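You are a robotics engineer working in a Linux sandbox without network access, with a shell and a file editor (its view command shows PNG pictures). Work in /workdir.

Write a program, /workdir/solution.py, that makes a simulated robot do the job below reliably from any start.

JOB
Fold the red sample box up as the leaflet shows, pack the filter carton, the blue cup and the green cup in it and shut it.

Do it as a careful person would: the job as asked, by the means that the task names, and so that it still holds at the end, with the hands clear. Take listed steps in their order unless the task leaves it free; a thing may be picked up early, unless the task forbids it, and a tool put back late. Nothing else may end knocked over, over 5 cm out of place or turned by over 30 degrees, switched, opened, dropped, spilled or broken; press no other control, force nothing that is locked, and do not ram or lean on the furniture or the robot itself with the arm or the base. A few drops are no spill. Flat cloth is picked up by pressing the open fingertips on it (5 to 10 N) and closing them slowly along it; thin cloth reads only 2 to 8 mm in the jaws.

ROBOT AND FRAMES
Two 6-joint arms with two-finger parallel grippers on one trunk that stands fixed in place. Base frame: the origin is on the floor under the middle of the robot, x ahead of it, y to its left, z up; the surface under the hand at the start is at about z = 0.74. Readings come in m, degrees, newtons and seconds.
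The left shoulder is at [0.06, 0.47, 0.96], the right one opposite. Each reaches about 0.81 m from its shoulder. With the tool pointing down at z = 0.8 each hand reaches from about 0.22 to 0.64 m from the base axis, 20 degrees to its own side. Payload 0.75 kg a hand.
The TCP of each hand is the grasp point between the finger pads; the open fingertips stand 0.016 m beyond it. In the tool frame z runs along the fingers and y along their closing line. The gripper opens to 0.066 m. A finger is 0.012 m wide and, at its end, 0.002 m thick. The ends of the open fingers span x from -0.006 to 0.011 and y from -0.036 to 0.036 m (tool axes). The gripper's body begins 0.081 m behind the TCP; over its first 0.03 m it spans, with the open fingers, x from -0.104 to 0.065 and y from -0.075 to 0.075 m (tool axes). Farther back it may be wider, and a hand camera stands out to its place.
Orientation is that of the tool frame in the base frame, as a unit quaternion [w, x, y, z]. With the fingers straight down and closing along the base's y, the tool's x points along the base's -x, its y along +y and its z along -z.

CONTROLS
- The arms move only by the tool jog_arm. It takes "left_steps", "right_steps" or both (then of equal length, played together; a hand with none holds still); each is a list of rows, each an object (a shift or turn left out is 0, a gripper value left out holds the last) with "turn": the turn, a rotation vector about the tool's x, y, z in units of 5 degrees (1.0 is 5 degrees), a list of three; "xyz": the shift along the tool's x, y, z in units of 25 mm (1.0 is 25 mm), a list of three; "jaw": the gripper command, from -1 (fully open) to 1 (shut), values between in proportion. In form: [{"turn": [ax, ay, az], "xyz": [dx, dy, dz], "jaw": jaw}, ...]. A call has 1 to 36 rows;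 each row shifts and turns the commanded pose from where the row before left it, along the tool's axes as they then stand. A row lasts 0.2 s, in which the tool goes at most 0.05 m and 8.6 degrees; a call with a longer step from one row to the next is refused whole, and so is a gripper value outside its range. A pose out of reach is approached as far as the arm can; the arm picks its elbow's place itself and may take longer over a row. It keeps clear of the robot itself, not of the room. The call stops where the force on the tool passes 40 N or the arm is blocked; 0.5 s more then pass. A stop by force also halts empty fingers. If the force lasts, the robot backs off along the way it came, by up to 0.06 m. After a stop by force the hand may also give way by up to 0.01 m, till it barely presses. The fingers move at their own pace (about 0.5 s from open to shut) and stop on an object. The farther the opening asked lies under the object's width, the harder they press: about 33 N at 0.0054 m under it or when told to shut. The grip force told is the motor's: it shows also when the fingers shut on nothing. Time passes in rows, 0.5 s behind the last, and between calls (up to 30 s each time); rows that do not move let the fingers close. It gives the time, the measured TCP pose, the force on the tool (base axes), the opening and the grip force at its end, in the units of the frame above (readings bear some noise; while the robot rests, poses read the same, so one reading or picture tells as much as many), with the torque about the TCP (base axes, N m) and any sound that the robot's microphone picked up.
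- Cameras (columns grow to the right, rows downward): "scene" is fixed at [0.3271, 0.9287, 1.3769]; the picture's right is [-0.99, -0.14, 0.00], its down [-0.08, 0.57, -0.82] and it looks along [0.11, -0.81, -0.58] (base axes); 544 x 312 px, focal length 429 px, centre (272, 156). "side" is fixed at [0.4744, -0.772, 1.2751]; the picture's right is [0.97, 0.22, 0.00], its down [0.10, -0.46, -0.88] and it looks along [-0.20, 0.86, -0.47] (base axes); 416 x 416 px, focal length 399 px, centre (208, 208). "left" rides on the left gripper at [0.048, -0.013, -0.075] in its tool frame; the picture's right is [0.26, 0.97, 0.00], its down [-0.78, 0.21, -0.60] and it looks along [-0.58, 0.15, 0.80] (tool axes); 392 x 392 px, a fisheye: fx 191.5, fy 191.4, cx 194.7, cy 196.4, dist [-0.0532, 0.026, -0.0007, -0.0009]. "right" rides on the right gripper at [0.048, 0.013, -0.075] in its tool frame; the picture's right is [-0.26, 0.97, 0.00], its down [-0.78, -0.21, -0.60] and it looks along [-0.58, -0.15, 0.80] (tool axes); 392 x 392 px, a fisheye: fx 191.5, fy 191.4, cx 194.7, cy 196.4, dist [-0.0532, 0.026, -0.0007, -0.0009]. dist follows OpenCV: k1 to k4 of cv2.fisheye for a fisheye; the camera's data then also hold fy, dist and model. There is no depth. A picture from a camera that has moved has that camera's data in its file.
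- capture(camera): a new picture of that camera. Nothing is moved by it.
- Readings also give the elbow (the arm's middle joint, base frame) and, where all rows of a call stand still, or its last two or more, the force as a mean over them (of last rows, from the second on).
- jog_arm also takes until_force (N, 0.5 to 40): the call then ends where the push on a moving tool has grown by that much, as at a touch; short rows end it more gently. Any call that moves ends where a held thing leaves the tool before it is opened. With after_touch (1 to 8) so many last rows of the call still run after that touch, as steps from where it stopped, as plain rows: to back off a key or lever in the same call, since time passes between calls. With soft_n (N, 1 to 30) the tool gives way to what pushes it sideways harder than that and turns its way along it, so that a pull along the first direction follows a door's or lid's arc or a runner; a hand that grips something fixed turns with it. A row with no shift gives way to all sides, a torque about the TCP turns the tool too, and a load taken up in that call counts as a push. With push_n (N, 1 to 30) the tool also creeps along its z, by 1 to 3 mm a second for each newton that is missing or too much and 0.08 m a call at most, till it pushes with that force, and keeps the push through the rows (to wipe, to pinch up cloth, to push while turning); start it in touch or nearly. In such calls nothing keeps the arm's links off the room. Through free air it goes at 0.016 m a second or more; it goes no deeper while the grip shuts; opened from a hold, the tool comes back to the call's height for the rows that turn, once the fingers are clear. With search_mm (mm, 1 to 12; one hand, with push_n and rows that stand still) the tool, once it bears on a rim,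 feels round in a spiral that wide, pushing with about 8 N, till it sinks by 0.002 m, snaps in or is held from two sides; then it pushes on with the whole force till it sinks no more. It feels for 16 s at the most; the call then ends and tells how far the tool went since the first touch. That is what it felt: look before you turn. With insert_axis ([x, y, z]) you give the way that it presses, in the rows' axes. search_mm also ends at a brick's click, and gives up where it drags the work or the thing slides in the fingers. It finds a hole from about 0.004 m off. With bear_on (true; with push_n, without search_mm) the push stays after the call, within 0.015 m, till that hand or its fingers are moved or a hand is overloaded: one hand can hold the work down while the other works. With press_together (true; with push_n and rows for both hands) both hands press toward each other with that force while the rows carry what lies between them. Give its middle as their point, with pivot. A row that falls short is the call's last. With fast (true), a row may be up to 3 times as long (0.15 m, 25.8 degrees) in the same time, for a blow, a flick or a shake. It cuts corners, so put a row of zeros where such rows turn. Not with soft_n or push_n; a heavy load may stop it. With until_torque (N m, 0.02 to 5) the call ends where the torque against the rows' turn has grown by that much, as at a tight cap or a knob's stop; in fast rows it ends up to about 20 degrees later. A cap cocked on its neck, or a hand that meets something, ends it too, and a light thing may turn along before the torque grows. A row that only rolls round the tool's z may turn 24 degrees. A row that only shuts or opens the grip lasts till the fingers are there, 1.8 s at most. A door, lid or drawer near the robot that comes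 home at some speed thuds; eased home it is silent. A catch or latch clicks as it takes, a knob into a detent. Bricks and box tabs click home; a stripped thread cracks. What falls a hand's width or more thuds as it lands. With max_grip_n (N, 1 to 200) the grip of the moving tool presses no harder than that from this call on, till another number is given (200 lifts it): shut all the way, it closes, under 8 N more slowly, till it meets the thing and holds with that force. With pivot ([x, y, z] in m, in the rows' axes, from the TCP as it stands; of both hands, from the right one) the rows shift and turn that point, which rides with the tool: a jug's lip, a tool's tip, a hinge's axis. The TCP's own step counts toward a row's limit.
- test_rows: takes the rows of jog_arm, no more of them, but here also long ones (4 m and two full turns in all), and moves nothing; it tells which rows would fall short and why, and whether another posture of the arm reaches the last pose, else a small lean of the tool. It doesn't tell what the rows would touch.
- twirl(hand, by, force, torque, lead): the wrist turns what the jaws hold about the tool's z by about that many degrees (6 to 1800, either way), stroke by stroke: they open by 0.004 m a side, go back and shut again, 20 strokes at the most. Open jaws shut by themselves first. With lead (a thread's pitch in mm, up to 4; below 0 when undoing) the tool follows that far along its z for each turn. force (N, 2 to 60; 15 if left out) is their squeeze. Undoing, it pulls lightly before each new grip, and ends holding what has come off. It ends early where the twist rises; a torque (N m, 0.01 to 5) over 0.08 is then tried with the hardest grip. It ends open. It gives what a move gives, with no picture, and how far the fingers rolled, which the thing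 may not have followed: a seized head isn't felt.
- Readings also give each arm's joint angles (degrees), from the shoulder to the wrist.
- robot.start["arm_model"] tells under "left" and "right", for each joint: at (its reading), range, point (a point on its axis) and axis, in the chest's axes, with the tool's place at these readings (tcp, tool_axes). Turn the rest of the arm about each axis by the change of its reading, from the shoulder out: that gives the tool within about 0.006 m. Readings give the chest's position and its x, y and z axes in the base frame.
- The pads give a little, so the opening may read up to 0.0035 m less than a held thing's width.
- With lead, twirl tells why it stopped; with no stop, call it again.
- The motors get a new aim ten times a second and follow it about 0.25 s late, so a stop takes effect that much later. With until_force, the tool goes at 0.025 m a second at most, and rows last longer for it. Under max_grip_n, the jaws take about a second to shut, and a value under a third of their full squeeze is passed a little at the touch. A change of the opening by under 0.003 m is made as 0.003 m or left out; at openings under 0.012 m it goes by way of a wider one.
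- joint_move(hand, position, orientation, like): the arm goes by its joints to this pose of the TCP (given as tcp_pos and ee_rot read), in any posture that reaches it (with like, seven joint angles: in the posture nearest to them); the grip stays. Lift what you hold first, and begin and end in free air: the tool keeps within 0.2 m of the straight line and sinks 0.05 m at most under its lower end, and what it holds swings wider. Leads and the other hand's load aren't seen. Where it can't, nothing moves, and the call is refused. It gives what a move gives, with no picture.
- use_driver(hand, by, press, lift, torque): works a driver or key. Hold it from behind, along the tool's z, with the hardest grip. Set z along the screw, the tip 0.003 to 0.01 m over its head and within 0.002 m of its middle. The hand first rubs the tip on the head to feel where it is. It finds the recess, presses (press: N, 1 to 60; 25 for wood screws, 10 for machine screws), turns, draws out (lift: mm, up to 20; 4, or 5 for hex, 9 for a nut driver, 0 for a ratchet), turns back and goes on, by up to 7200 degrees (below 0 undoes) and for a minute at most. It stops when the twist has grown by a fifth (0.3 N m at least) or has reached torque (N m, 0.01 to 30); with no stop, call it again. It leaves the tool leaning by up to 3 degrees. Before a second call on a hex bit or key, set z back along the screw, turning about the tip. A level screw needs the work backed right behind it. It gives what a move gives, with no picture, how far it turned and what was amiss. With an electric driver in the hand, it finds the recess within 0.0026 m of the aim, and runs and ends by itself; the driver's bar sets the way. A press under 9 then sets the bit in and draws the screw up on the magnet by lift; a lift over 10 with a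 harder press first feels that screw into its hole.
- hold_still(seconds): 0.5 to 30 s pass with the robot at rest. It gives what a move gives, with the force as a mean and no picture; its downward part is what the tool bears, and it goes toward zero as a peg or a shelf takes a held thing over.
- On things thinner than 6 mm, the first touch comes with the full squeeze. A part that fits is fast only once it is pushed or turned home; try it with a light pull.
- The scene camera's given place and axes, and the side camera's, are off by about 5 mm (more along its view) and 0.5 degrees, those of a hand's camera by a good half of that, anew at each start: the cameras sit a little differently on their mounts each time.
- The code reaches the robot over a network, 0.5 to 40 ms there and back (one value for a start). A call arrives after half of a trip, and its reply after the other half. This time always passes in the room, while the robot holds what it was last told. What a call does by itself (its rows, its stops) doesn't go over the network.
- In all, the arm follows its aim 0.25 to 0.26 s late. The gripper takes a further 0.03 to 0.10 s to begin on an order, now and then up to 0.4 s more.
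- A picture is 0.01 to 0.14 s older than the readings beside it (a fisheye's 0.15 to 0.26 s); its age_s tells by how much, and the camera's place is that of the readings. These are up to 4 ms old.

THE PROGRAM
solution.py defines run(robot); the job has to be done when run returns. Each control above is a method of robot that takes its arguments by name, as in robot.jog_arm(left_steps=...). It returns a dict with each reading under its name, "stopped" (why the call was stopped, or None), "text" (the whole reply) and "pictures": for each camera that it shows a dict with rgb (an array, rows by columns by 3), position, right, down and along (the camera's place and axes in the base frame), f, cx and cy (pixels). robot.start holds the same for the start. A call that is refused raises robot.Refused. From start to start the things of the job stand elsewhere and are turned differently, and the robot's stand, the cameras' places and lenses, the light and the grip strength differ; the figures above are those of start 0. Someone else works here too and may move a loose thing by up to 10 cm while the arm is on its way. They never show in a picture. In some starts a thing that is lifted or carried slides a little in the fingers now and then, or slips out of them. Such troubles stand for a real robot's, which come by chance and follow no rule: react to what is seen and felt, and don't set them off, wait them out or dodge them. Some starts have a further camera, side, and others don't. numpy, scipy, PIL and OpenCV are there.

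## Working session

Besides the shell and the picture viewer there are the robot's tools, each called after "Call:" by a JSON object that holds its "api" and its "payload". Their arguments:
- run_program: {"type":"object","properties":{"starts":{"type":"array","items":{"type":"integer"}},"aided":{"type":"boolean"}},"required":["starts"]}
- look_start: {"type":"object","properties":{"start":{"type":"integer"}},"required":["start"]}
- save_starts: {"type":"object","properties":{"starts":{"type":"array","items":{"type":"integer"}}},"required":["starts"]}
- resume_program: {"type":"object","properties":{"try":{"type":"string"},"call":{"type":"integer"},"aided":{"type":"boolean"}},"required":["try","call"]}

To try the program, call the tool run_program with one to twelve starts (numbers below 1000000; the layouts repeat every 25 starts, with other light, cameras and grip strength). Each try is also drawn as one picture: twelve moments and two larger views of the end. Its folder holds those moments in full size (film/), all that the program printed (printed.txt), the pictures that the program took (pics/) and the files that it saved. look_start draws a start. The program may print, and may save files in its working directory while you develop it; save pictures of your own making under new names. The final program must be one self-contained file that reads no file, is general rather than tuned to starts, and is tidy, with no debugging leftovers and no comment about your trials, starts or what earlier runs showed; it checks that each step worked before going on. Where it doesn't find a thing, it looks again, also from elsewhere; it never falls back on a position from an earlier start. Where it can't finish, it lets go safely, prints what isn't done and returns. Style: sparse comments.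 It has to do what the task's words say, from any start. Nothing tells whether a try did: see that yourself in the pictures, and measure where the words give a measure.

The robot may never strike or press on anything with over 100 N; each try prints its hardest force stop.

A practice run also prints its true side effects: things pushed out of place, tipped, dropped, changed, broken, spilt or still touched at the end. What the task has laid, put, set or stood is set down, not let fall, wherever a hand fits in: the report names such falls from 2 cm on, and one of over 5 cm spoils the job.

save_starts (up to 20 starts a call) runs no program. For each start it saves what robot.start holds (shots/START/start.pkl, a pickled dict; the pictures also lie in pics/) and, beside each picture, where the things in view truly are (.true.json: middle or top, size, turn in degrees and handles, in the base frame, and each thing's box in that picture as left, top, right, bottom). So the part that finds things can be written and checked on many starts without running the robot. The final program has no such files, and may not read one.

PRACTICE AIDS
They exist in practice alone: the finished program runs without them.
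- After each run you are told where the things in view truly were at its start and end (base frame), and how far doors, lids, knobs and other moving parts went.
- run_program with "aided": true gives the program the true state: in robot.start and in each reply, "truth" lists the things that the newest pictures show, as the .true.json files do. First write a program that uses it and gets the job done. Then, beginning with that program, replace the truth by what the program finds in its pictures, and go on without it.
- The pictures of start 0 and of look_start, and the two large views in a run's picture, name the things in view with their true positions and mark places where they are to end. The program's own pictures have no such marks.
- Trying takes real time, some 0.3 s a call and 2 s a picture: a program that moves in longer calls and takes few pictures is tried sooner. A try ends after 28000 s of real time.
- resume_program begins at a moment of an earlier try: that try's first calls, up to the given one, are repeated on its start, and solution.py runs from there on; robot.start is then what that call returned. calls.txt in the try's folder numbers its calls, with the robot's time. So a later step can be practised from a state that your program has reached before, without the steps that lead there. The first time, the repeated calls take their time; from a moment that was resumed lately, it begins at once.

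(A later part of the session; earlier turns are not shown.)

```bash
cd /workdir && ls && ls runs | tail -20 && cmp solution.py old/final_097.py
```

```text
D
L
M
P
Q
R
S
__pycache__
ed.py
final.py
go
log.txt
mk
mk.py
off.py
old
pics
runs
shots
show.py
solution.py
src
start0
t10.py
t11.py
t12.py
t13.py
t14.py
t15.py
t16.py
t17.py
t18.py
t19.py
t20.py
t21.py
t22.py
t23.py
t24.py
t25.py
t26.py
t27.py
t28.py
t29.py
t30.py
t31.py
t32.py
t33.py
t34.py
t35.py
t36.py
t37.py
t38.py
t39.py
t40.py
t41.py
t42.py
t43.py
t44.py
t45.py
t46.py
t47.py
t48.py
t49.py
t50.py
t51.py
t52.py
t53.py
t54.py
t55.py
t56.py
t57.py
t7.py
t8.py
t9.py
tl.py
v
vt.py
x1.py
x10.py
x11.py
x2.py
x3.py
x4.py
x5.py
x6.py
x7.py
x8.py
x9.py
096_start21
096_start22
096_start23
096_start24
096_start3015
096_start4021
096_start5023
097_start2010
097_start4021
097_start77
098_start101
098_start106
098_start112
098_start116
098_start117
098_start120
098_start121
098_start122
098_start123
098_start124
```

```bash
cd /workdir && cat src/g_job.py
```

```text
# ---------------------------------------------------------------- ways of touching the box

LEANS = (-50, -75, -25, -100), (15, 25, 35, 45), (0, 90, -90)


def fingers(finger, gap):
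    return np.vstack([finger_points(f, gap, 2) for f in ((finger,) if finger else (1, -1))])


def resting(point, R, finger=0, gap=0.0):
    """The way in which a fingertip stands on a level face at the point."""
    way = Way(point, R, tip(finger, gap), gap=gap)
    way.tcp[2] += point[2] - (way.tcp + fingers(finger, gap) @ R.T)[:, 2].min()
    return way


class Handling(Eyes):
    def turned(self, azimuth, tilt, roll=0, side=1):
        return tool(self.box.pose[2] + azimuth * side, tilt, roll * side)

    def against(self, name, angles, R, finger, gap, reach, slide=0.0, push=0.0):
        """The way in which a finger pushes on the outer face of a panel, or (push below 0) stays that far off it."""
        turn, shift = self.box.frames(angles)[name]
        point = self.box.point(name, reach, slide, -CARD / 2, angles)
        way = Way(point, R, tip(finger, gap), turn[:, 2] * max(push, 0), float(gap))
        flat, outline = (way.tcp + fingers(finger, way.gap) @ R.T - shift) @ turn, PANELS[name][3]
        over = ((flat[:, :2] > outline.min(0)) & (flat[:, :2] < outline.max(0))).all(1)
        way.tcp -= turn[:, 2] * (flat[over, 2].max(initial=0) + max(-push, 0))
        return way

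    def pinching(self, name, angles, reach, slide, lean, flip, above=0.0):
        """The way in which the jaws straddle a panel, pointing at its crease (lean 0) or along it (90)."""
        turn, way = self.box.frames(angles)[name][0], PANELS[name][2]
        c, s = cos_sin(lean)
        y, z = turn[:, 2] * flip, -turn @ (way * c + abs(np.cross(way, Z)) * s)
        return Way(self.box.point(name, reach, slide, above, angles), np.c_[np.cross(y, z), y, z], tip(0, 0))

    def wedge(self, back, lid, reach, turn, gap):
        """The way in which one fingertip bears on the lid while the jaws, turned off its plane, span the flap."""
        angles = {'back': back, 'lid': lid}
        outward, _, inward = self.box.frames(angles)['lid'][0].T
        c, s = cos_sin(turn)
        y = inward * c + outward * s
        z = rot(y * -15) @ (inward * s - outward * c)
        return Way(self.box.point('lid', reach, -30, -CARD / 2, angles), np.c_[np.cross(y, z), y, z],
                   vec(4.5, -gap / 2, 16.2), gap=float(gap))

    def side_grip(self):
        return self.pinching(('side', -1), {('side', -1): max(self.box.angles['side', -1], 80)}, 28, 0, 0, -1)

    def front_grip(self):
        return self.pinching('front', {'front': 90}, 15, 50, 0, 1, 2.8)

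    def pressing(self, arm, spots, beside=(), moves=(np.zeros(3),), leans=LEANS):
        """The way to press on one of the spots that leaves most room, also after these changes of the box's pose."""
        def plan(spot, azimuth, tilt, roll):
            R = tool(azimuth * arm.side, tilt, roll * arm.side)
            return [resting(Box(*self.box.pose + move).world(*spot), R) for move in moves]
        return plan(*self.choose(arm, plan, spots, *leans, beside=beside, clear=True))[0]

    def press(self, arm, way, force):
        arm.holding, self.holder = way, arm
        if way.point[2] < TABLE + 20:
            self.travel(arm, way.shifted(Z * 65))
            self.check()
        else:
            self.travel(arm, way.shifted(Z * 25))
        self.move({arm: [way.shifted(Z * 3)]}, 10)
        self.settle(arm, 1.5)
        self.move({arm: [way.shifted(0, -Z * force)]}, 3)

    def release(self, *arms, height=40):
        ways = {arm: Way(*arm.pose(arm.aim)) for arm in arms}
        self.move({arm: [way, way.shifted(height * Z)] for arm, way in ways.items()}, 8)

    def clamp(self, arm, target, *unsure, depth=40, thick=1.8, gap=30.0):
        """Takes a panel between the jaws; target gives the way for the box as last seen."""
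        for _ in range(3):
            before = target()
            before.gap = gap
            self.travel(arm, before.shifted(-depth * before.R[:, 2]))
            self.check(*unsure)
            way = target()
            if np.linalg.norm(way.tcp - before.tcp) < 15:
                break
        self.move({arm: [way.shifted((8 - depth) * way.R[:, 2]), way]}, 8)
        self.settle(arm)
        self.grip(arm, 0)
        self.say('clamped', arm)
        if abs(arm.width - thick) > 1.3:
            raise Failed('the jaws missed the card')

    def unclamp(self, arm, depth=40, lean=0):
        self.grip(arm, 24)
        p, R = arm.pose(arm.aim)
        self.move({arm: [Way(p - depth * R[:, 2], rot(self.box.R @ Y * lean) @ R)]})

    def slide(self, arm, grip, pose):
        """Slides the box to the pose by the wall in the jaws."""
        start, ways, self.holder = self.box.pose, [], arm
        for t in np.linspace(0, 1, 6)[1:]:
            self.box.pose = start + (pose - start) * t
            ways.append(grip())
        self.move({arm: ways}, 8)
        middle = arm.middle
        self.settle(arm)
        self.move({arm: [ways[-1].shifted(0, -5 * Z)]})
        arm.middle = middle  # a miss against the box tells nothing about the joints' sag
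        self.look()


# ---------------------------------------------------------------- the job

# Where the box is worked on: within both arms' reach, with the lid turned away from the leaflet.
FOR_SIDES, FOR_FRONT = vec(327, -124, -3), vec(376, -90, -30)
FOR_EARS = vec(327, -106, 0), vec(326, -100, -4), vec(326, -88, -8), vec(326, -78, -11)
FOR_BACK, FOR_FAR_WING, FOR_FLAP = vec(335, -40, -50), vec(305, -30, -78), vec(345, -40, -38)
FOR_PACKING, FOR_LID = vec(332, -12, -17), vec(390, -50, -40)
ASIDE = {'left': ((340, 300), (310, 340), (380, 310)), 'right': ((320, -490), (410, -510), (490, -520), (310, -560))}
UPRIGHT = 88.0  # a side that leans out lifts its ears into the way of the wall top
PLACES = {'filter carton': (12, 45), 'blue cup': (-10, -2), 'green cup': (11, -53)}
# front wall, its tool's azimuth and tilt, reach and slide on the inner wall
RAISING = ((12, -90, 50, 26, 75), (25, -80, 45, 28, 72), (40, -60, 38, 30, 66), (55, -40, 30, 33, 58),
           (70, -20, 24, 36, 50), (80, 0, 20, 37, 44), (90, 0, 20, 37, 44))
# front wall, wall top, inner wall, tool's tilt, opening, reach, push
ROLLING = ((70, 2, 2, 20, 54, 40, 2), (90, 9, 8, 20, 60, 40, 6), (90, 22, 12, 26, 60, 40, 6),
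           (86, 42, 14, 33, 60, 39, 5), (84, 62, 16, 33, 60, 39, 4), (80, 80, 18, 33, 60, 39, 4),
           (80, 88, 20, 28, 60, 40, 4), (84, 89, 26, 19, 54, 41, 4), (87, 90, 32, 10, 48, 42, 4),
           (90, 95, 42, 0, 43, 43, 3), (90, 95, 50, 0, 38, 43, 3), (90, 95, 58, 0, 33, 43, 3),
           (90, 95, 64, 0, 28, 43, 3))


class Job(Handling):
    def lies_at(self, pose, within):
        return (abs(self.box.pose - pose) < within).all()

    def drag_blank(self):
        change = FOR_SIDES - self.box.pose
        moves = [change * share for share in ((0, 0, 0), (0, 0.5, 0.5), (0.3, 1, 1), (1, 1, 1))]
        ways = {}
        for arm in self.arms:
            self.park(arm)
        for arm in self.arms:
            spots = [(x, y * arm.side, CARD)
                     for x, y in ((0, 110), (45, 110), (90, 110), (-45, 110), (135, 65), (0, 50), (-100, 55))]
            spots = [spot for spot in spots if self.box.distance(self.box.world(spot)) < 1][:4]
            ways[arm] = self.pressing(arm, spots, list(ways.values()), moves)
            self.travel(arm, ways[arm].shifted(30 * Z))
        self.check()
        self.move({arm: [way.shifted(3 * Z), way.shifted(0, -9 * Z)] for arm, way in ways.items()}, 5)
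        paths = {}
        for arm, way in ways.items():
            points = np.array([Box(*self.box.pose + move).world(self.box.local(way.point)) for move in moves])
            paths[arm] = [Way(b, way.R, way.at, 5 * unit(b - a) - 9 * Z) for a, b in zip(points, points[1:])]
        self.move(paths, 8)
        self.move({arm: [path[-1].shifted(path[-1].point - arm.where(path[-1].at), path[-1].push)]
                   for arm, path in paths.items()}, 4)
        self.box.pose = FOR_SIDES.copy()
        self.say('dragged', *self.arms)
        self.release(*self.arms, height=60)
        self.look()

    def hold_side(self, pose):
        self.park(self.left)
        self.clamp(self.right, self.side_grip, ('side', -1), gap=44.0)
        self.box.angles['side', -1] = UPRIGHT
        self.slide(self.right, self.side_grip, pose)

    def fetch(self, pose, within):
        if not self.lies_at(pose, within):
            self.hold_side(pose)
            self.unclamp(self.right)

    def sweeping(self, arm, start):
        name, R = ('side', arm.side), self.turned(-90, 20, -90, arm.side)
        return [self.against(name, {name: a}, R, arm.side, 40, np.interp(a, (20, 60), (44, 40)), push=5)
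                for a in (*np.linspace(start, 129, 8), 132, 135, 138, 141)]

    def prising(self, name, slide, flip):
        """Ways in which one fingertip stands just inside a crease, and the jaws span the flat panel and turn it up."""
        _, at, way, _ = PANELS[name]
        outward = self.box.R @ way
        level = np.c_[np.cross(outward * flip, -Z), outward * flip, -Z]
        foot = self.box.world(at + abs(np.cross(way, Z)) * slide - 4 * way + Z * CARD / 2)
        return [Way(foot, rot(np.cross(outward, Z) * turn) @ level, vec(5, -flip * 29, 16.2), gap=56.0)
                for turn in (-2.8, -2, -1, 1, 4, 8, 13, 22, 37)]

    def prise(self, name):
        """Lifts a side off the table by the friction of a finger on its cut edge."""
        arm = self.right
        option = self.choose(arm, lambda *o: self.prising(name, *o), (0, -25, 25), (1, -1))
        self.park(self.left)
        self.travel(arm, self.prising(name, *option)[0].shifted(25 * Z))
        self.check()
        ways = self.prising(name, *option)
        self.move({arm: [ways[0].shifted(4 * Z)]}, 6)
        self.settle(arm)
        self.move({arm: [ways[0].shifted(0, -12 * Z)]}, 3)
        self.say('first', arm)
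        force = np.clip(40 - arm.force[2], 14, 19)
        self.grip(arm, 0, 9)
        self.say('prising', arm)
        ways[0].gap = None
        self.move({arm: [ways[0].shifted(0, -force * Z)]})
        self.say('pressed', arm)
        self.grip(arm, 0, 17)
        self.say('spanned', arm)
        # A flat side lies against the very tip of the finger and would slip off in the last turn.
        for way, most in zip(ways[1:-1 if self.box.angles[name] < 5 else None], (19, 19, 19, 19, 19, 18, 16, 16)):
            way.gap = None
            self.move({arm: [way.shifted(0, -min(force, most) * Z)]})
            self.say('prising', arm)
            if arm.width < 40:
                break
        else:
            self.wait(6)
        self.move({arm: [way.shifted(0, -8 * Z)]})
        self.grip(arm, arm.width + 6, 17)
        self.move({arm: [way.shifted(4 * Z)]})
        self.grip(arm, 62)
        self.move({arm: [way.shifted(-55 * way.R[:, 2])]})
        self.box.angles[name] = 20.0
        self.look(name)
        self.say('prised')

    def fold_side(self, arm):
        name, other = ('side', arm.side), self.other(arm)
        for least in (16, 14, 14, 12):
            if not self.lies_at(FOR_SIDES, (25, 35, 12)):
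                self.drag_blank()
            if self.box.angles[name] < least:
                self.prise(name)
        if self.box.angles[name] < 9:
            raise Failed('the side slipped off the fingertip')
        self.park(arm)
        spots = [(0, y * other.side, CARD) for y in (24, 36, 48)]
        leans = (-80, -100, -55), (28, 35, 20), (-170, 45, -45, -90)
        self.press(other, self.pressing(other, spots, self.sweeping(arm, 20)[1::2], leans=leans), 15)
        self.travel(arm, self.sweeping(arm, max(self.box.angles[name], 19))[0].shifted(self.box.R @ Y * 18 * arm.side))
        self.check(name)
        if self.box.angles[name] < 11:
            raise Failed('the side is too low for a finger')
        ways = self.sweeping(arm, max(self.box.angles[name] - 3, 14))
        self.move({arm: ways[:-4]}, 5)
        for way in ways[-4:]:
            if np.linalg.norm(arm.force) < 28:
                self.move({arm: [way]}, 5)
        self.say('over', arm)
        self.wait(10)
        self.move({arm: [self.against(name, {name: a}, ways[0].R, arm.side, ways[0].gap, reach, push=push)
                         for a, reach, push in ((120, 40, 0), (100, 40, 0), (80, 40, -8), (80, 80, -10))]}, 8)
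        self.release(other, height=60)
        self.box.angles[name] = 79.0
        self.look(name)

    def ear_twisting(self, name, lean, flip):
        side = 'side', name[1]
        return [self.pinching(name, {name: a, side: UPRIGHT} if i else {}, 38, 3 * name[1], lean * name[1], flip)
                for i, a in enumerate(np.linspace(self.box.angles[name], 146, 9))]

    def fold_ear(self, name):
        arm, other = self.arms[::name[1]]
        self.fetch(max(FOR_EARS, key=lambda pose: min(13, self.room_distance(Box(*pose).world(RIM)).min())), (7, 8, 3))
        option = self.choose(arm, lambda *o: self.ear_twisting(name, *o)[::2], (105, 90, 75, 118), (1, -1))
        spots = [(x, y * other.side, CARD) for x, y in ((150, 75), (130, 75), (170, 60), (110, 40))]
        hold = self.pressing(other, spots, self.ear_twisting(name, *option)[::2])
        self.park(arm)
        self.press(other, hold, 15)
        self.clamp(arm, lambda: self.ear_twisting(name, *option)[0], ('side', name[1]), name)
        ways = self.ear_twisting(name, *option)
        self.move({arm: ways[1:]})
        self.say('over', arm, other)
        self.wait(10)
        self.move({arm: ways[-2:-5:-1]})
        self.unclamp(arm)
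        self.release(other, height=60)
        self.box.angles.update({name: 85.0, ('side', name[1]): 85.0})
        self.look(name, ('side', name[1]))

    def raising(self):
        return [self.against('inner', {'front': front, 'top': 3, 'inner': 3}, self.turned(azimuth, tilt, -90), 1, OPEN,
                             reach, slide, 3) for front, azimuth, tilt, reach, slide in RAISING]

    def rolling(self, stops=ROLLING):
        return [self.against('inner', {'front': front, 'top': top, 'inner': inner}, self.turned(0, tilt, -90), -1, gap,
                             reach, 44, push) for front, top, inner, tilt, gap, reach, push in stops]

    def hold_base(self):
        """The right hand holds the base down, clear of the left hand and of the inner wall's swing."""
        self.press(self.right, resting(self.box.world(13, -42, CARD), self.turned(129, 21, -55)), 17)

    def under_front(self):
        return resting(self.box.world(-145, 74, 3), self.turned(-90, 50, -90), 1, OPEN)

    def raise_front(self):
        """The right hand tips the box, so that a left finger gets under the front wall and can push it up."""
        left, right, box = self.left, self.right, self.box
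        self.hold_side(FOR_FRONT)
        outside = box.R @ Y * 30 + 3 * Z
        self.travel(left, self.under_front().shifted(outside + 20 * Z))
< truncated lines 303-372 >
...ll_in()
        self.rock()
        self.release(right, height=70)
        self.press_in()
        self.unclamp(left, 60)
        box.angles.update({'front': 90, 'top': 88, 'inner': 91, ('side', 1): 89, ('side', -1): 89,
                           ('front ear', 1): 90, ('front ear', -1): 90})
        self.park(right)
        self.look('front')
        if 'click' not in self.sounds:
            raise Failed('the tabs did not click')

    def hold_front(self, pose):
        if self.left.width > 12:
            self.clamp(self.left, self.front_grip, depth=55, thick=8.3)
        self.slide(self.left, self.front_grip, pose)

    def back_raising(self, lean, flip):
        ways = [self.pinching('flap', {'back': back}, 24, -45, lean, flip) for back in (0, 10, 20, 30, 45, 60, 75, 90)]
        return self.pitched(ways)

    def pitched(self, ways):
        hinge = self.box.world(-65.5, 0, 0)
        return [way.swung(hinge, self.box.R @ Y * -pitch) for way, pitch in zip(ways, (16, 12, 6, 0, 0, 0, 0, 0))]

    def raise_back(self):
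        """The left hand tips the box, so that the right can take the flap and swing the back wall up by it."""
        left, right = self.left, self.right
        self.hold_front(FOR_BACK)
        option = self.choose(right, self.back_raising, (-30, -45, -15), (1, -1), beside=[self.front_grip()])
        start = self.back_raising(*option)[0]
        start.gap = 56.0
        self.travel(right, start.shifted(-40 * start.R[:, 2]))
        self.look('back')
        ways, holds = self.back_raising(*option), self.pitched([Way(*left.pose(left.aim))] * 8)
        self.move({left: holds[:1]})
        self.move({right: ways[:1]}, 8)
        self.grip(right, 0)
        self.say('clamped', right)
        self.move({left: holds[1:], right: ways[1:]}, 10)
        self.say('up', right)
        self.wait(8)
        self.move({right: ways[-2:-4:-1]})
        self.unclamp(right)
        self.box.angles['back'] = 40.0
        self.look('back')

    def wing_twisting(self, side, lean, flip, back):
        name, start = ('wing', side), self.box.angles['back']
        return [self.pinching(name, {name: a, 'back': start + (back - start) * min(a / 80, 1)}, 36, 30, lean, flip)
                for a in np.linspace(self.box.angles[name], 145, 9)]

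    def fold_wing(self, side):
        name, right = ('wing', side), self.right
        self.park(right)
        self.hold_front(FOR_BACK if side < 0 else FOR_FAR_WING)
        option = self.choose(right, lambda *o: self.wing_twisting(side, *o), (60, 70), (1, -1), (55, 70, 88),
                             beside=[self.front_grip()])
        self.clamp(right, lambda: self.wing_twisting(side, *option)[0], 'back', name, gap=54.0)
        ways = self.wing_twisting(side, *option)
        self.move({right: ways[1:]})
        self.say('over', right)
        self.wait(12)
        self.move({right: ways[-2:-5:-1]})
        self.unclamp(right)
        self.box.angles[name] = 85.0
        self.look('back', name)

    def flap_twisting(self, lean, flip):
        back, lid, flap = (self.box.angles[name] for name in ('back', 'lid', 'flap'))
        return [self.pinching('flap', {'back': back + (30 - back) * t, 'lid': lid, 'flap': flap + (118 - flap) * t},
                              24, -30, lean, flip) for t in np.linspace(0, 1, 7)]

    def fold_flap(self):
        right = self.right
        self.park(right)
        self.hold_front(FOR_FLAP)
        option = self.choose(right, self.flap_twisting, (-30, -45, -15), (1, -1), beside=[self.front_grip()])
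        self.clamp(right, lambda: self.flap_twisting(*option)[0], 'back', 'flap', gap=54.0)
        ways = self.flap_twisting(*option)
        self.move({right: ways[1:]})
        self.say('over', right)
        self.wait(8)
        self.move({right: ways[-2:-4:-1]})
        self.unclamp(right)
        self.box.angles['flap'] = 65.0
        self.look('back', 'flap')

    def wedging(self):
        back, lid = self.box.angles['back'], self.box.angles['lid']
        start = self.wedge(back, lid, 100, 0, OPEN)
        off = start.R[:, 1] * -8
        return [start.shifted(off - 45 * start.R[:, 2]), start.shifted(off), start,
                self.wedge(max(back, 60), max(lid, 4), 102, 22, OPEN), self.wedge(78, max(lid, 7), 105, 44, 60)]

    def lid_pressing(self, lid, push, azimuth, tilt, roll, slide):
        return self.against('lid', {'back': 90, 'lid': lid}, self.turned(azimuth, tilt, roll), 0, 0, 80, slide, push)

    def carry_lid(self):
        """The right hand squeezes flap and lid to a wedge and carries it over, the flap behind the front wall."""
        left, right, box = self.left, self.right, self.box
        self.park(right)
        self.hold_front(FOR_LID)
        self.travel(right, self.wedging()[0])
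        self.check('back', 'flap')
        self.move({right: self.wedging()[1:]}, 6)
        lid = max(box.angles['lid'], 7)
        self.move({right: [self.wedge(78, lid, *stop) for stop in
                           ((105, 44, 44), (102, 38, 39), (99, 31, 34), (96, 24, 28), (93, 18, 22))]}, 1.5, 2)
        self.say('wedged', right)
        self.move({right: [self.wedge(88, max(lid, 16), 93, 18, 22)]}, 6)
        self.unclamp(left, 50, -14)
        box.angles.update(back=88, lid=max(lid, 16), flap=130)
        self.park(left)
        self.say('alone', right)
        self.move({right: [self.wedge(90, lid, 93, 18, 22) for lid in (30, 45, 60, 76)]}, 6)
        self.settle(right)
        self.say('down', right)
        box.angles.update(back=90, lid=76)

    def shut(self):
        """The left hand takes the lid over from the right and presses it home till its crease has settled."""
        left, right, box = self.left, self.right, self.box
        wedge, self.items = [], {}
        if box.angles['back'] + box.angles['lid'] < 160:
            self.carry_lid()
            wedge = [Way(*right.pose(right.aim), gap=28.0)]
            wedge.append(wedge[0].shifted(-45 * wedge[0].R[:, 2]))
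        option = self.choose(left, lambda *o: [self.lid_pressing(a, 0, *o) for a in (72, 90)],
                             (-70, -90, -110), (40, 30), (0, 90, -90), (50, 62), beside=wedge)
        self.travel(left, self.lid_pressing(box.angles['lid'], -30, *option))
        self.check('lid')
        self.move({left: [self.lid_pressing(box.angles['lid'], push, *option) for push in (0, 3)]}, 5)
        if wedge:
            self.grip(right, 28)
            self.move({right: wedge[1:]}, 5)
        self.say('let go', left)
        self.move({left: [self.lid_pressing(a, 2, *option) for a in (86, 91)]}, 3)
        self.settle(left)
        box.angles.update(lid=90, flap=90)
        self.park(right)
        self.wait(12)
        self.say('home', left)
        self.release(left)
        self.park(left)
        self.look('back', 'lid')

    def arm_for(self, name):
        return self.right if self.items[name].round else self.left

    def carrying(self, name, spot, heading, turn, tilt, lean):
        """The ways over an item, round it, and with it set down on the spot."""
        arm, item = self.arm_for(name), self.items[name]
        facing = np.degrees(np.arctan2(*(item.pose[:2] - shoulder(arm.side)[:2])[::-1]))
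        azimuth = turn + (facing if item.round else item.pose[2] + 180 * round((facing - item.pose[2]) / 180))
        up, R, width = 7 if item.round else 12 + abs(lean) / 4, rot(X * lean) @ tool(0, tilt), item.size[1]
        start = Way(item.place + Z * up, rz(azimuth) @ R, tip(0, 0), gap=min(width + 22, OPEN))
        end = Way(spot + Z * (up + 1), rz(heading) @ R, tip(0, 0), gap=width + (4 if item.round else 8 + abs(lean) / 3))
        return [start.shifted(-55 * start.R[:, 2]), start, end]

    def pick_up(self, name, spot, headings):
        """Grips an item in a way in which it can be set down on the spot, the tool facing one of the headings."""
        arm, item = self.arm_for(name), self.items[name]
        plan = functools.partial(self.carrying, name, spot)
        turns, leans = ((0, 30, -30, 60, -60, 90, -90), (0,)) if item.round else ((0, 180), (0, 12, -12, 22, -22))
        for _ in range(4):
            self.in_hand = name
            option = self.choose(arm, plan, headings, turns, (0, 15, -15, 30, -30, 42), leans, enough=15)
            self.in_hand = None
            before = plan(*option)[0]
            self.travel(arm, before)
            self.look()
            above, start, end = plan(*option)
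            if np.linalg.norm(above.tcp - before.tcp) < 12 and np.linalg.norm(rotvec(above.R @ before.R.T)) < 12:
                break
        if item.error > 4:
            item.pose = None
            raise Failed(f'the {name} is not under the hand')
        self.move({arm: [above.shifted(10 * start.R[:, 2]), start]}, 8)
        self.settle(arm)
        self.grip(arm, 0, 10)
        self.say('got', arm)
        if not -14 < arm.width - item.size[1] < 3 + abs(option[-1]) / 3:
            raise Failed(f'the jaws missed the {name}')
        arm.carrying, self.in_hand, start.gap = True, name, None
        return start, end

    def carry(self, name, start, end):
        """Carries the item in the jaws low over the table, till it hangs over the end."""
        arm, item = self.arm_for(name), self.items[name]
        path = np.linspace(start.point, end.point, 30)
        lift = LIFT if all(o.distance(path).min() > 55 for o in self.items.values() if o is not item) else 42
        self.move({arm: [start.shifted(lift * Z), end.shifted(lift * Z), end.shifted(LIFT * Z)]}, 14)
        self.settle(arm)
        item.pose = np.r_[end.point[:2], item.pose[2] + rotvec(end.R @ start.R.T)[2]]

    def set_down(self, name, end, opening):
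        arm, item = self.arm_for(name), self.items[name]
        self.move({arm: [end]}, 6, 1)
        self.say('down', arm)
        arm.carrying, self.in_hand, item.pose = False, None, None
        self.grip(arm, opening)
        self.move({arm: [end.shifted(-65 * end.R[:, 2])]})
        self.grip(arm, OPEN)
        self.look()

    def is_aside(self, name):
        item = self.items[name]
        if item.pose is None:
            return False
        x, y, _ = item.pose
        return y < max(-495, min(-450, -450 - (x - 400))) if item.round else y > 260 and x < 410

    def put_aside(self, name):
        arm, others = self.arm_for(name), [self.box] + [item for n, item in self.items.items() if n != name]
        spots = sorted(ASIDE[arm.name], key=lambda spot: -min(50, *(o.distance(vec(*spot, TABLE)) for o in others)))
        start, end = self.pick_up(name, vec(*spots[0], TABLE), np.array([0, -40, 40, -80, 80]) * arm.side)
        opening, end.gap = end.gap, None
        self.carry(name, start, end)
        self.set_down(name, end, opening)

    def is_packed(self, name):
        item = self.items[name]
        return item.pose is not None and (abs(self.box.local(item.place)[:2]) < (45, 70)).all()

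    def pack(self, name):
        arm, item, box = self.arm_for(name), self.items[name], self.box
        if self.left.width < 12 or not self.lies_at(FOR_PACKING, (25, 30, 15)):
            self.hold_front(FOR_PACKING)
            self.unclamp(self.left, 55)
        self.park(self.other(arm))
        self.look()
        (x, y), pose = PLACES[name], box.pose.copy()
        start, end = self.pick_up(name, box.world(x, y, CARD), pose[2] + (vec(90, -90) if item.round else vec(0, 180)))
        opening, end.gap = end.gap, None
        beside = end.shifted(box.world(10, 165 * arm.side, 0) - Box(*pose).world(x, y, CARD))
        self.carry(name, start, beside)
        self.look()
        if not self.lies_at(pose, (14, 14, 7)):
            raise Failed('the box has moved')
        # The item may sit off the middle of the jaws.
        turn = 0 if item.round else (box.pose[2] - item.pose[2] + 90) % 180 - 90
        end = beside.swung(item.place, Z * turn).shifted(box.world(x, y, CARD) - item.place)
        log('in hand', item.place - beside.point, turn, item.error)
        self.move({arm: [beside.shifted(65 * Z), end.shifted(62 * Z), end.shifted(38 * Z)]}, 14)
        self.settle(arm)
        self.set_down(name, end, opening)

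    def steps(self):
        """What is to be done, how to do it, how to tell that it is done, and the creases that it may change."""
        def beyond(name, angle):
            return lambda: self.box.angles[name] > angle
        call, hinges = functools.partial, ('back', 'lid', 'flap')
        for name in sorted(SIZES, key=lambda n: self.items[n].pose[1]):
            yield f'move the {name} aside', call(self.put_aside, name), call(self.is_aside, name), ()
        yield 'bring the blank within reach', self.drag_blank, call(self.lies_at, FOR_SIDES, (10, 14, 5)), ()
        for arm in self.arms:
            side = 'side', arm.side
            yield f'fold the {arm.name} side', call(self.fold_side, arm), beyond(side, 70), (side,)
        for ear in (('back ear', 1), ('front ear', 1), ('back ear', -1), ('front ear', -1)):
            yield f'fold the {ear[0]}s', call(self.fold_ear, ear), beyond(ear, 79), (ear, ('side', ear[1]))
        yield 'lock the front wall', self.fold_front, beyond('front', 80), ('front', 'top', 'inner')
        yield 'raise the back wall', self.raise_back, beyond('back', 28), hinges
        for wing in (('wing', -1), ('wing', 1)):
            yield 'fold the wings', call(self.fold_wing, wing[1]), beyond(wing, 74), ('back', wing)
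        yield 'fold the flap', self.fold_flap, beyond('flap', 50), hinges
        for name in [*SIZES] * 2:
            yield f'pack the {name}', call(self.pack, name), call(self.is_packed, name), ()
        yield 'shut the lid', self.shut, lambda: self.box.angles['back'] + self.box.angles['lid'] > 175, hinges

    def ensure(self, step, done, creases):
        """Does a step unless it is done; after trouble lets go, looks anew and tries again."""
        reason = 'the step does not hold'
        for attempt in range(ATTEMPTS + 1):
            try:
                if attempt:
                    self.let_go()
                    self.inspect(creases)
                if not done() and attempt < ATTEMPTS:
                    step()
                if done():
                    return
                log('NOT DONE')
            except (Failed, self.robot.Refused) as trouble:
                reason = trouble
                log('TROUBLE', trouble)
        raise Failed(reason)


def run(robot):
    job, undone = Job(robot), ['find the blank and the things', 'fold, pack and shut the box']
    try:
        job.survey()
        steps = list(job.steps())
        while steps:
            undone = [step[0] for step in steps]
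            job.ensure(*steps.pop(0)[1:])
    except (Failed, robot.Refused) as trouble:
        with contextlib.suppress(Failed, robot.Refused):
            job.let_go()
        print(f'Gave up ({trouble}). Not done:', '; '.join(dict.fromkeys(undone)))
    else:
        print('The box is folded, packed and shut.')
```

```bash
cd /workdir && sed -n 296,380p src/g_job.py
```

```text
    def raise_front(self):
        """The right hand tips the box, so that a left finger gets under the front wall and can push it up."""
        left, right, box = self.left, self.right, self.box
        self.hold_side(FOR_FRONT)
        outside = box.R @ Y * 30 + 3 * Z
        self.travel(left, self.under_front().shifted(outside + 20 * Z))
        self.look()
        level = Way(*right.pose(right.aim))
        self.move({left: [self.under_front().shifted(outside)],
                   right: [level.swung(box.world(272, 0, 0), box.R @ Y * 4.5)]}, 5)
        self.settle(left, 1.5)
        self.move({left: [self.under_front()]}, 5)
        self.move({right: [level]}, 5)
        self.unclamp(right)
        self.say('under', left)
        self.hold_base()
        self.look()
        self.move({left: self.raising()}, 5)
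        self.say('raised', left, right)
        self.wait(3)
        self.move({left: [self.against('inner', {'front': front}, self.turned(0, 20, -90), 1, OPEN, reach, 44, push)
                          for front, reach, push in ((70, 37, 0), (52, 40, -8), (52, 75, -8))]})
        box.angles['front'] = 52.0
        self.look('front')

    def roll_in(self):
        """Rolls the inner wall over and pinches it to the front wall."""
        left, right, box = self.left, self.right, self.box
        front, top, inner = (box.angles[name] for name in ('front', 'top', 'inner'))
        stops = [(front, top, inner, 8, 50, 42, -7)]
        if top + inner > 25:
            # With the inner wall bent already, the other finger has to set the front wall upright.
            stops = [(front, top, inner, 30, 62, 42, -7), (max(front, 68), top, inner, 30, 58, 40, 2),
                     (84, top, inner, 30, 56, 40, 2)]
        ways = self.rolling(stops + [stop for stop in ROLLING if stop[1] + stop[2] > top + inner or top + inner < 25])
        self.travel(left, ways[0].shifted(25 * Z))
        for way in ways:
            hold = 8 + 1.5 * np.linalg.norm(way.push)
            self.move({left: [way], right: [right.holding.shifted(0, -hold * Z - 0.7 * way.push * (1, 1, 0))]}, 4)
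            self.say('roll', left, right)
        self.grip(left, 0)
        self.say('pinched', left, right)

    def rock(self):
        """Shears the pinched walls against each other, which drives the tabs down."""
        for tilt in (7, -2, 7, -2):
            way = Way(self.box.world(-65.6, 44, 9), self.turned(0, tilt, -90), tip(1, self.left.width), gap=0)
            self.move({self.left: [way]}, rest=2)
            self.say('rock', *self.arms)

    def press_in(self):
        """Presses on the wall top, the fingertips' broad side across it, while the pinch is eased and rocked."""
        left, right, box = self.left, self.right, self.box
        box.angles.update(front=90, top=70, inner=110)
        spots, across = [(-59.5, y, 54) for y in (-60, -70, -50)], ((-90 - box.pose[2],), (20, 14, 26), (90, -90))
        self.press(right, self.pressing(right, spots, [Way(*left.pose(left.aim), gap=14.0)], leans=across), 22)
        for _ in range(4):
            self.say('pressed', left, right)
            self.grip(left, 14)
            self.say('eased', left, right)
            if 'click' in self.sounds:
                self.wait(8)
                break
            self.grip(left, 0)
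            self.rock()
        self.release(right)

    def fold_front(self):
        left, right, box = self.left, self.right, self.box
        if box.angles['front'] < 43:
            self.raise_front()
        else:
            self.fetch(FOR_FRONT, (8, 15, 8))
            self.hold_base()
        self.sounds = ''
        self.roll_in()
        self.rock()
        self.release(right, height=70)
        self.press_in()
        self.unclamp(left, 60)
        box.angles.update({'front': 90, 'top': 88, 'inner': 91, ('side', 1): 89, ('side', -1): 89,
                           ('front ear', 1): 90, ('front ear', -1): 90})
        self.park(right)
        self.look('front')
```

```bash
cd /workdir && ./M 098; ls v | head -50; cat runs/098_start101/printed.txt; sed -n 500,600p runs/098_start101/calls.txt | cut -c1-220
```

```text
a.png
cal.pkl
leaf.png
m_094.png
m_095.png
m_096.png
m_098.png
ortho.npy
retries.png
retries2.png
s0_left.png
s0_right.png
s0_scene.png
s0_side.png
scenes.png
Gave up (the tabs did not click). Not done: lock the front wall; raise the back wall; fold the wings; fold the flap; pack the filter carton; pack the blue cup; pack the green cup; shut the lid
500 785.7 s capture
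501 785.7 s capture
502 792.9 s jog_arm
503 798.3 s jog_arm
504 799.3 s hold_still
505 799.3 s capture
506 799.3 s capture
507 799.3 s capture
508 799.3 s capture
509 802.6 s jog_arm
510 803.9 s jog_arm
511 806.5 s jog_arm
512 807.4 s jog_arm
513 808.3 s jog_arm
514 809.2 s jog_arm
515 810.2 s hold_still
516 810.2 s capture
517 810.2 s capture
518 810.2 s capture
519 810.2 s capture
520 814.4 s jog_arm
521 815.4 s hold_still
522 815.4 s capture
523 815.4 s capture
524 815.4 s capture
525 815.4 s capture
526 818.4 s jog_arm
527 819.3 s jog_arm
528 821.2 s jog_arm
529 822.7 s jog_arm
530 824.5 s jog_arm
531 825.8 s jog_arm
532 828.2 s jog_arm
533 829.2 s hold_still
534 829.2 s capture
535 829.2 s capture
536 829.2 s capture
537 829.2 s capture
538 832.5 s jog_arm
539 834.0 s jog_arm
540 835.0 s hold_still
541 835.0 s capture
542 835.0 s capture
543 835.1 s capture
544 835.1 s capture
545 843.8 s jog_arm
546 847.3 s hold_still
547 850.0 s jog_arm
548 851.0 s hold_still
549 851.0 s capture
550 851.0 s capture
551 851.1 s capture
552 851.1 s capture
553 854.2 s jog_arm
554 856.1 s jog_arm
555 858.9 s jog_arm
556 861.6 s jog_arm
557 862.9 s jog_arm
558 864.2 s jog_arm
559 865.5 s jog_arm
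560 866.9 s jog_arm
561 867.8 s jog_arm
562 868.7 s jog_arm
563 869.6 s jog_arm
564 870.5 s jog_arm
565 871.4 s jog_arm
566 872.9 s jog_arm
567 874.1 s jog_arm
568 875.1 s jog_arm
569 876.2 s jog_arm
570 878.1 s jog_arm
571 884.7 s jog_arm
572 885.4 s joint_move
573 886.1 s joint_move
574 887.2 s jog_arm
575 889.4 s jog_arm
576 893.3 s jog_arm
577 894.0 s joint_move
578 895.0 s hold_still
579 895.0 s capture
580 895.0 s capture
581 895.0 s capture
582 895.1 s capture
583 910.8 s jog_arm
584 910.8 s capture
585 915.2 s jog_arm
586 915.2 s capture
587 918.5 s jog_arm
588 921.7 s jog_arm
589 921.7 s capture
590 926.7 s jog_arm
591 926.7 s capture
592 929.7 s jog_arm
593 930.7 s hold_still
594 930.7 s capture
595 930.7 s capture
596 930.7 s capture
597 930.7 s capture
598 959.8 s jog_arm
599 960.8 s hold_still
600 960.8 s capture
```

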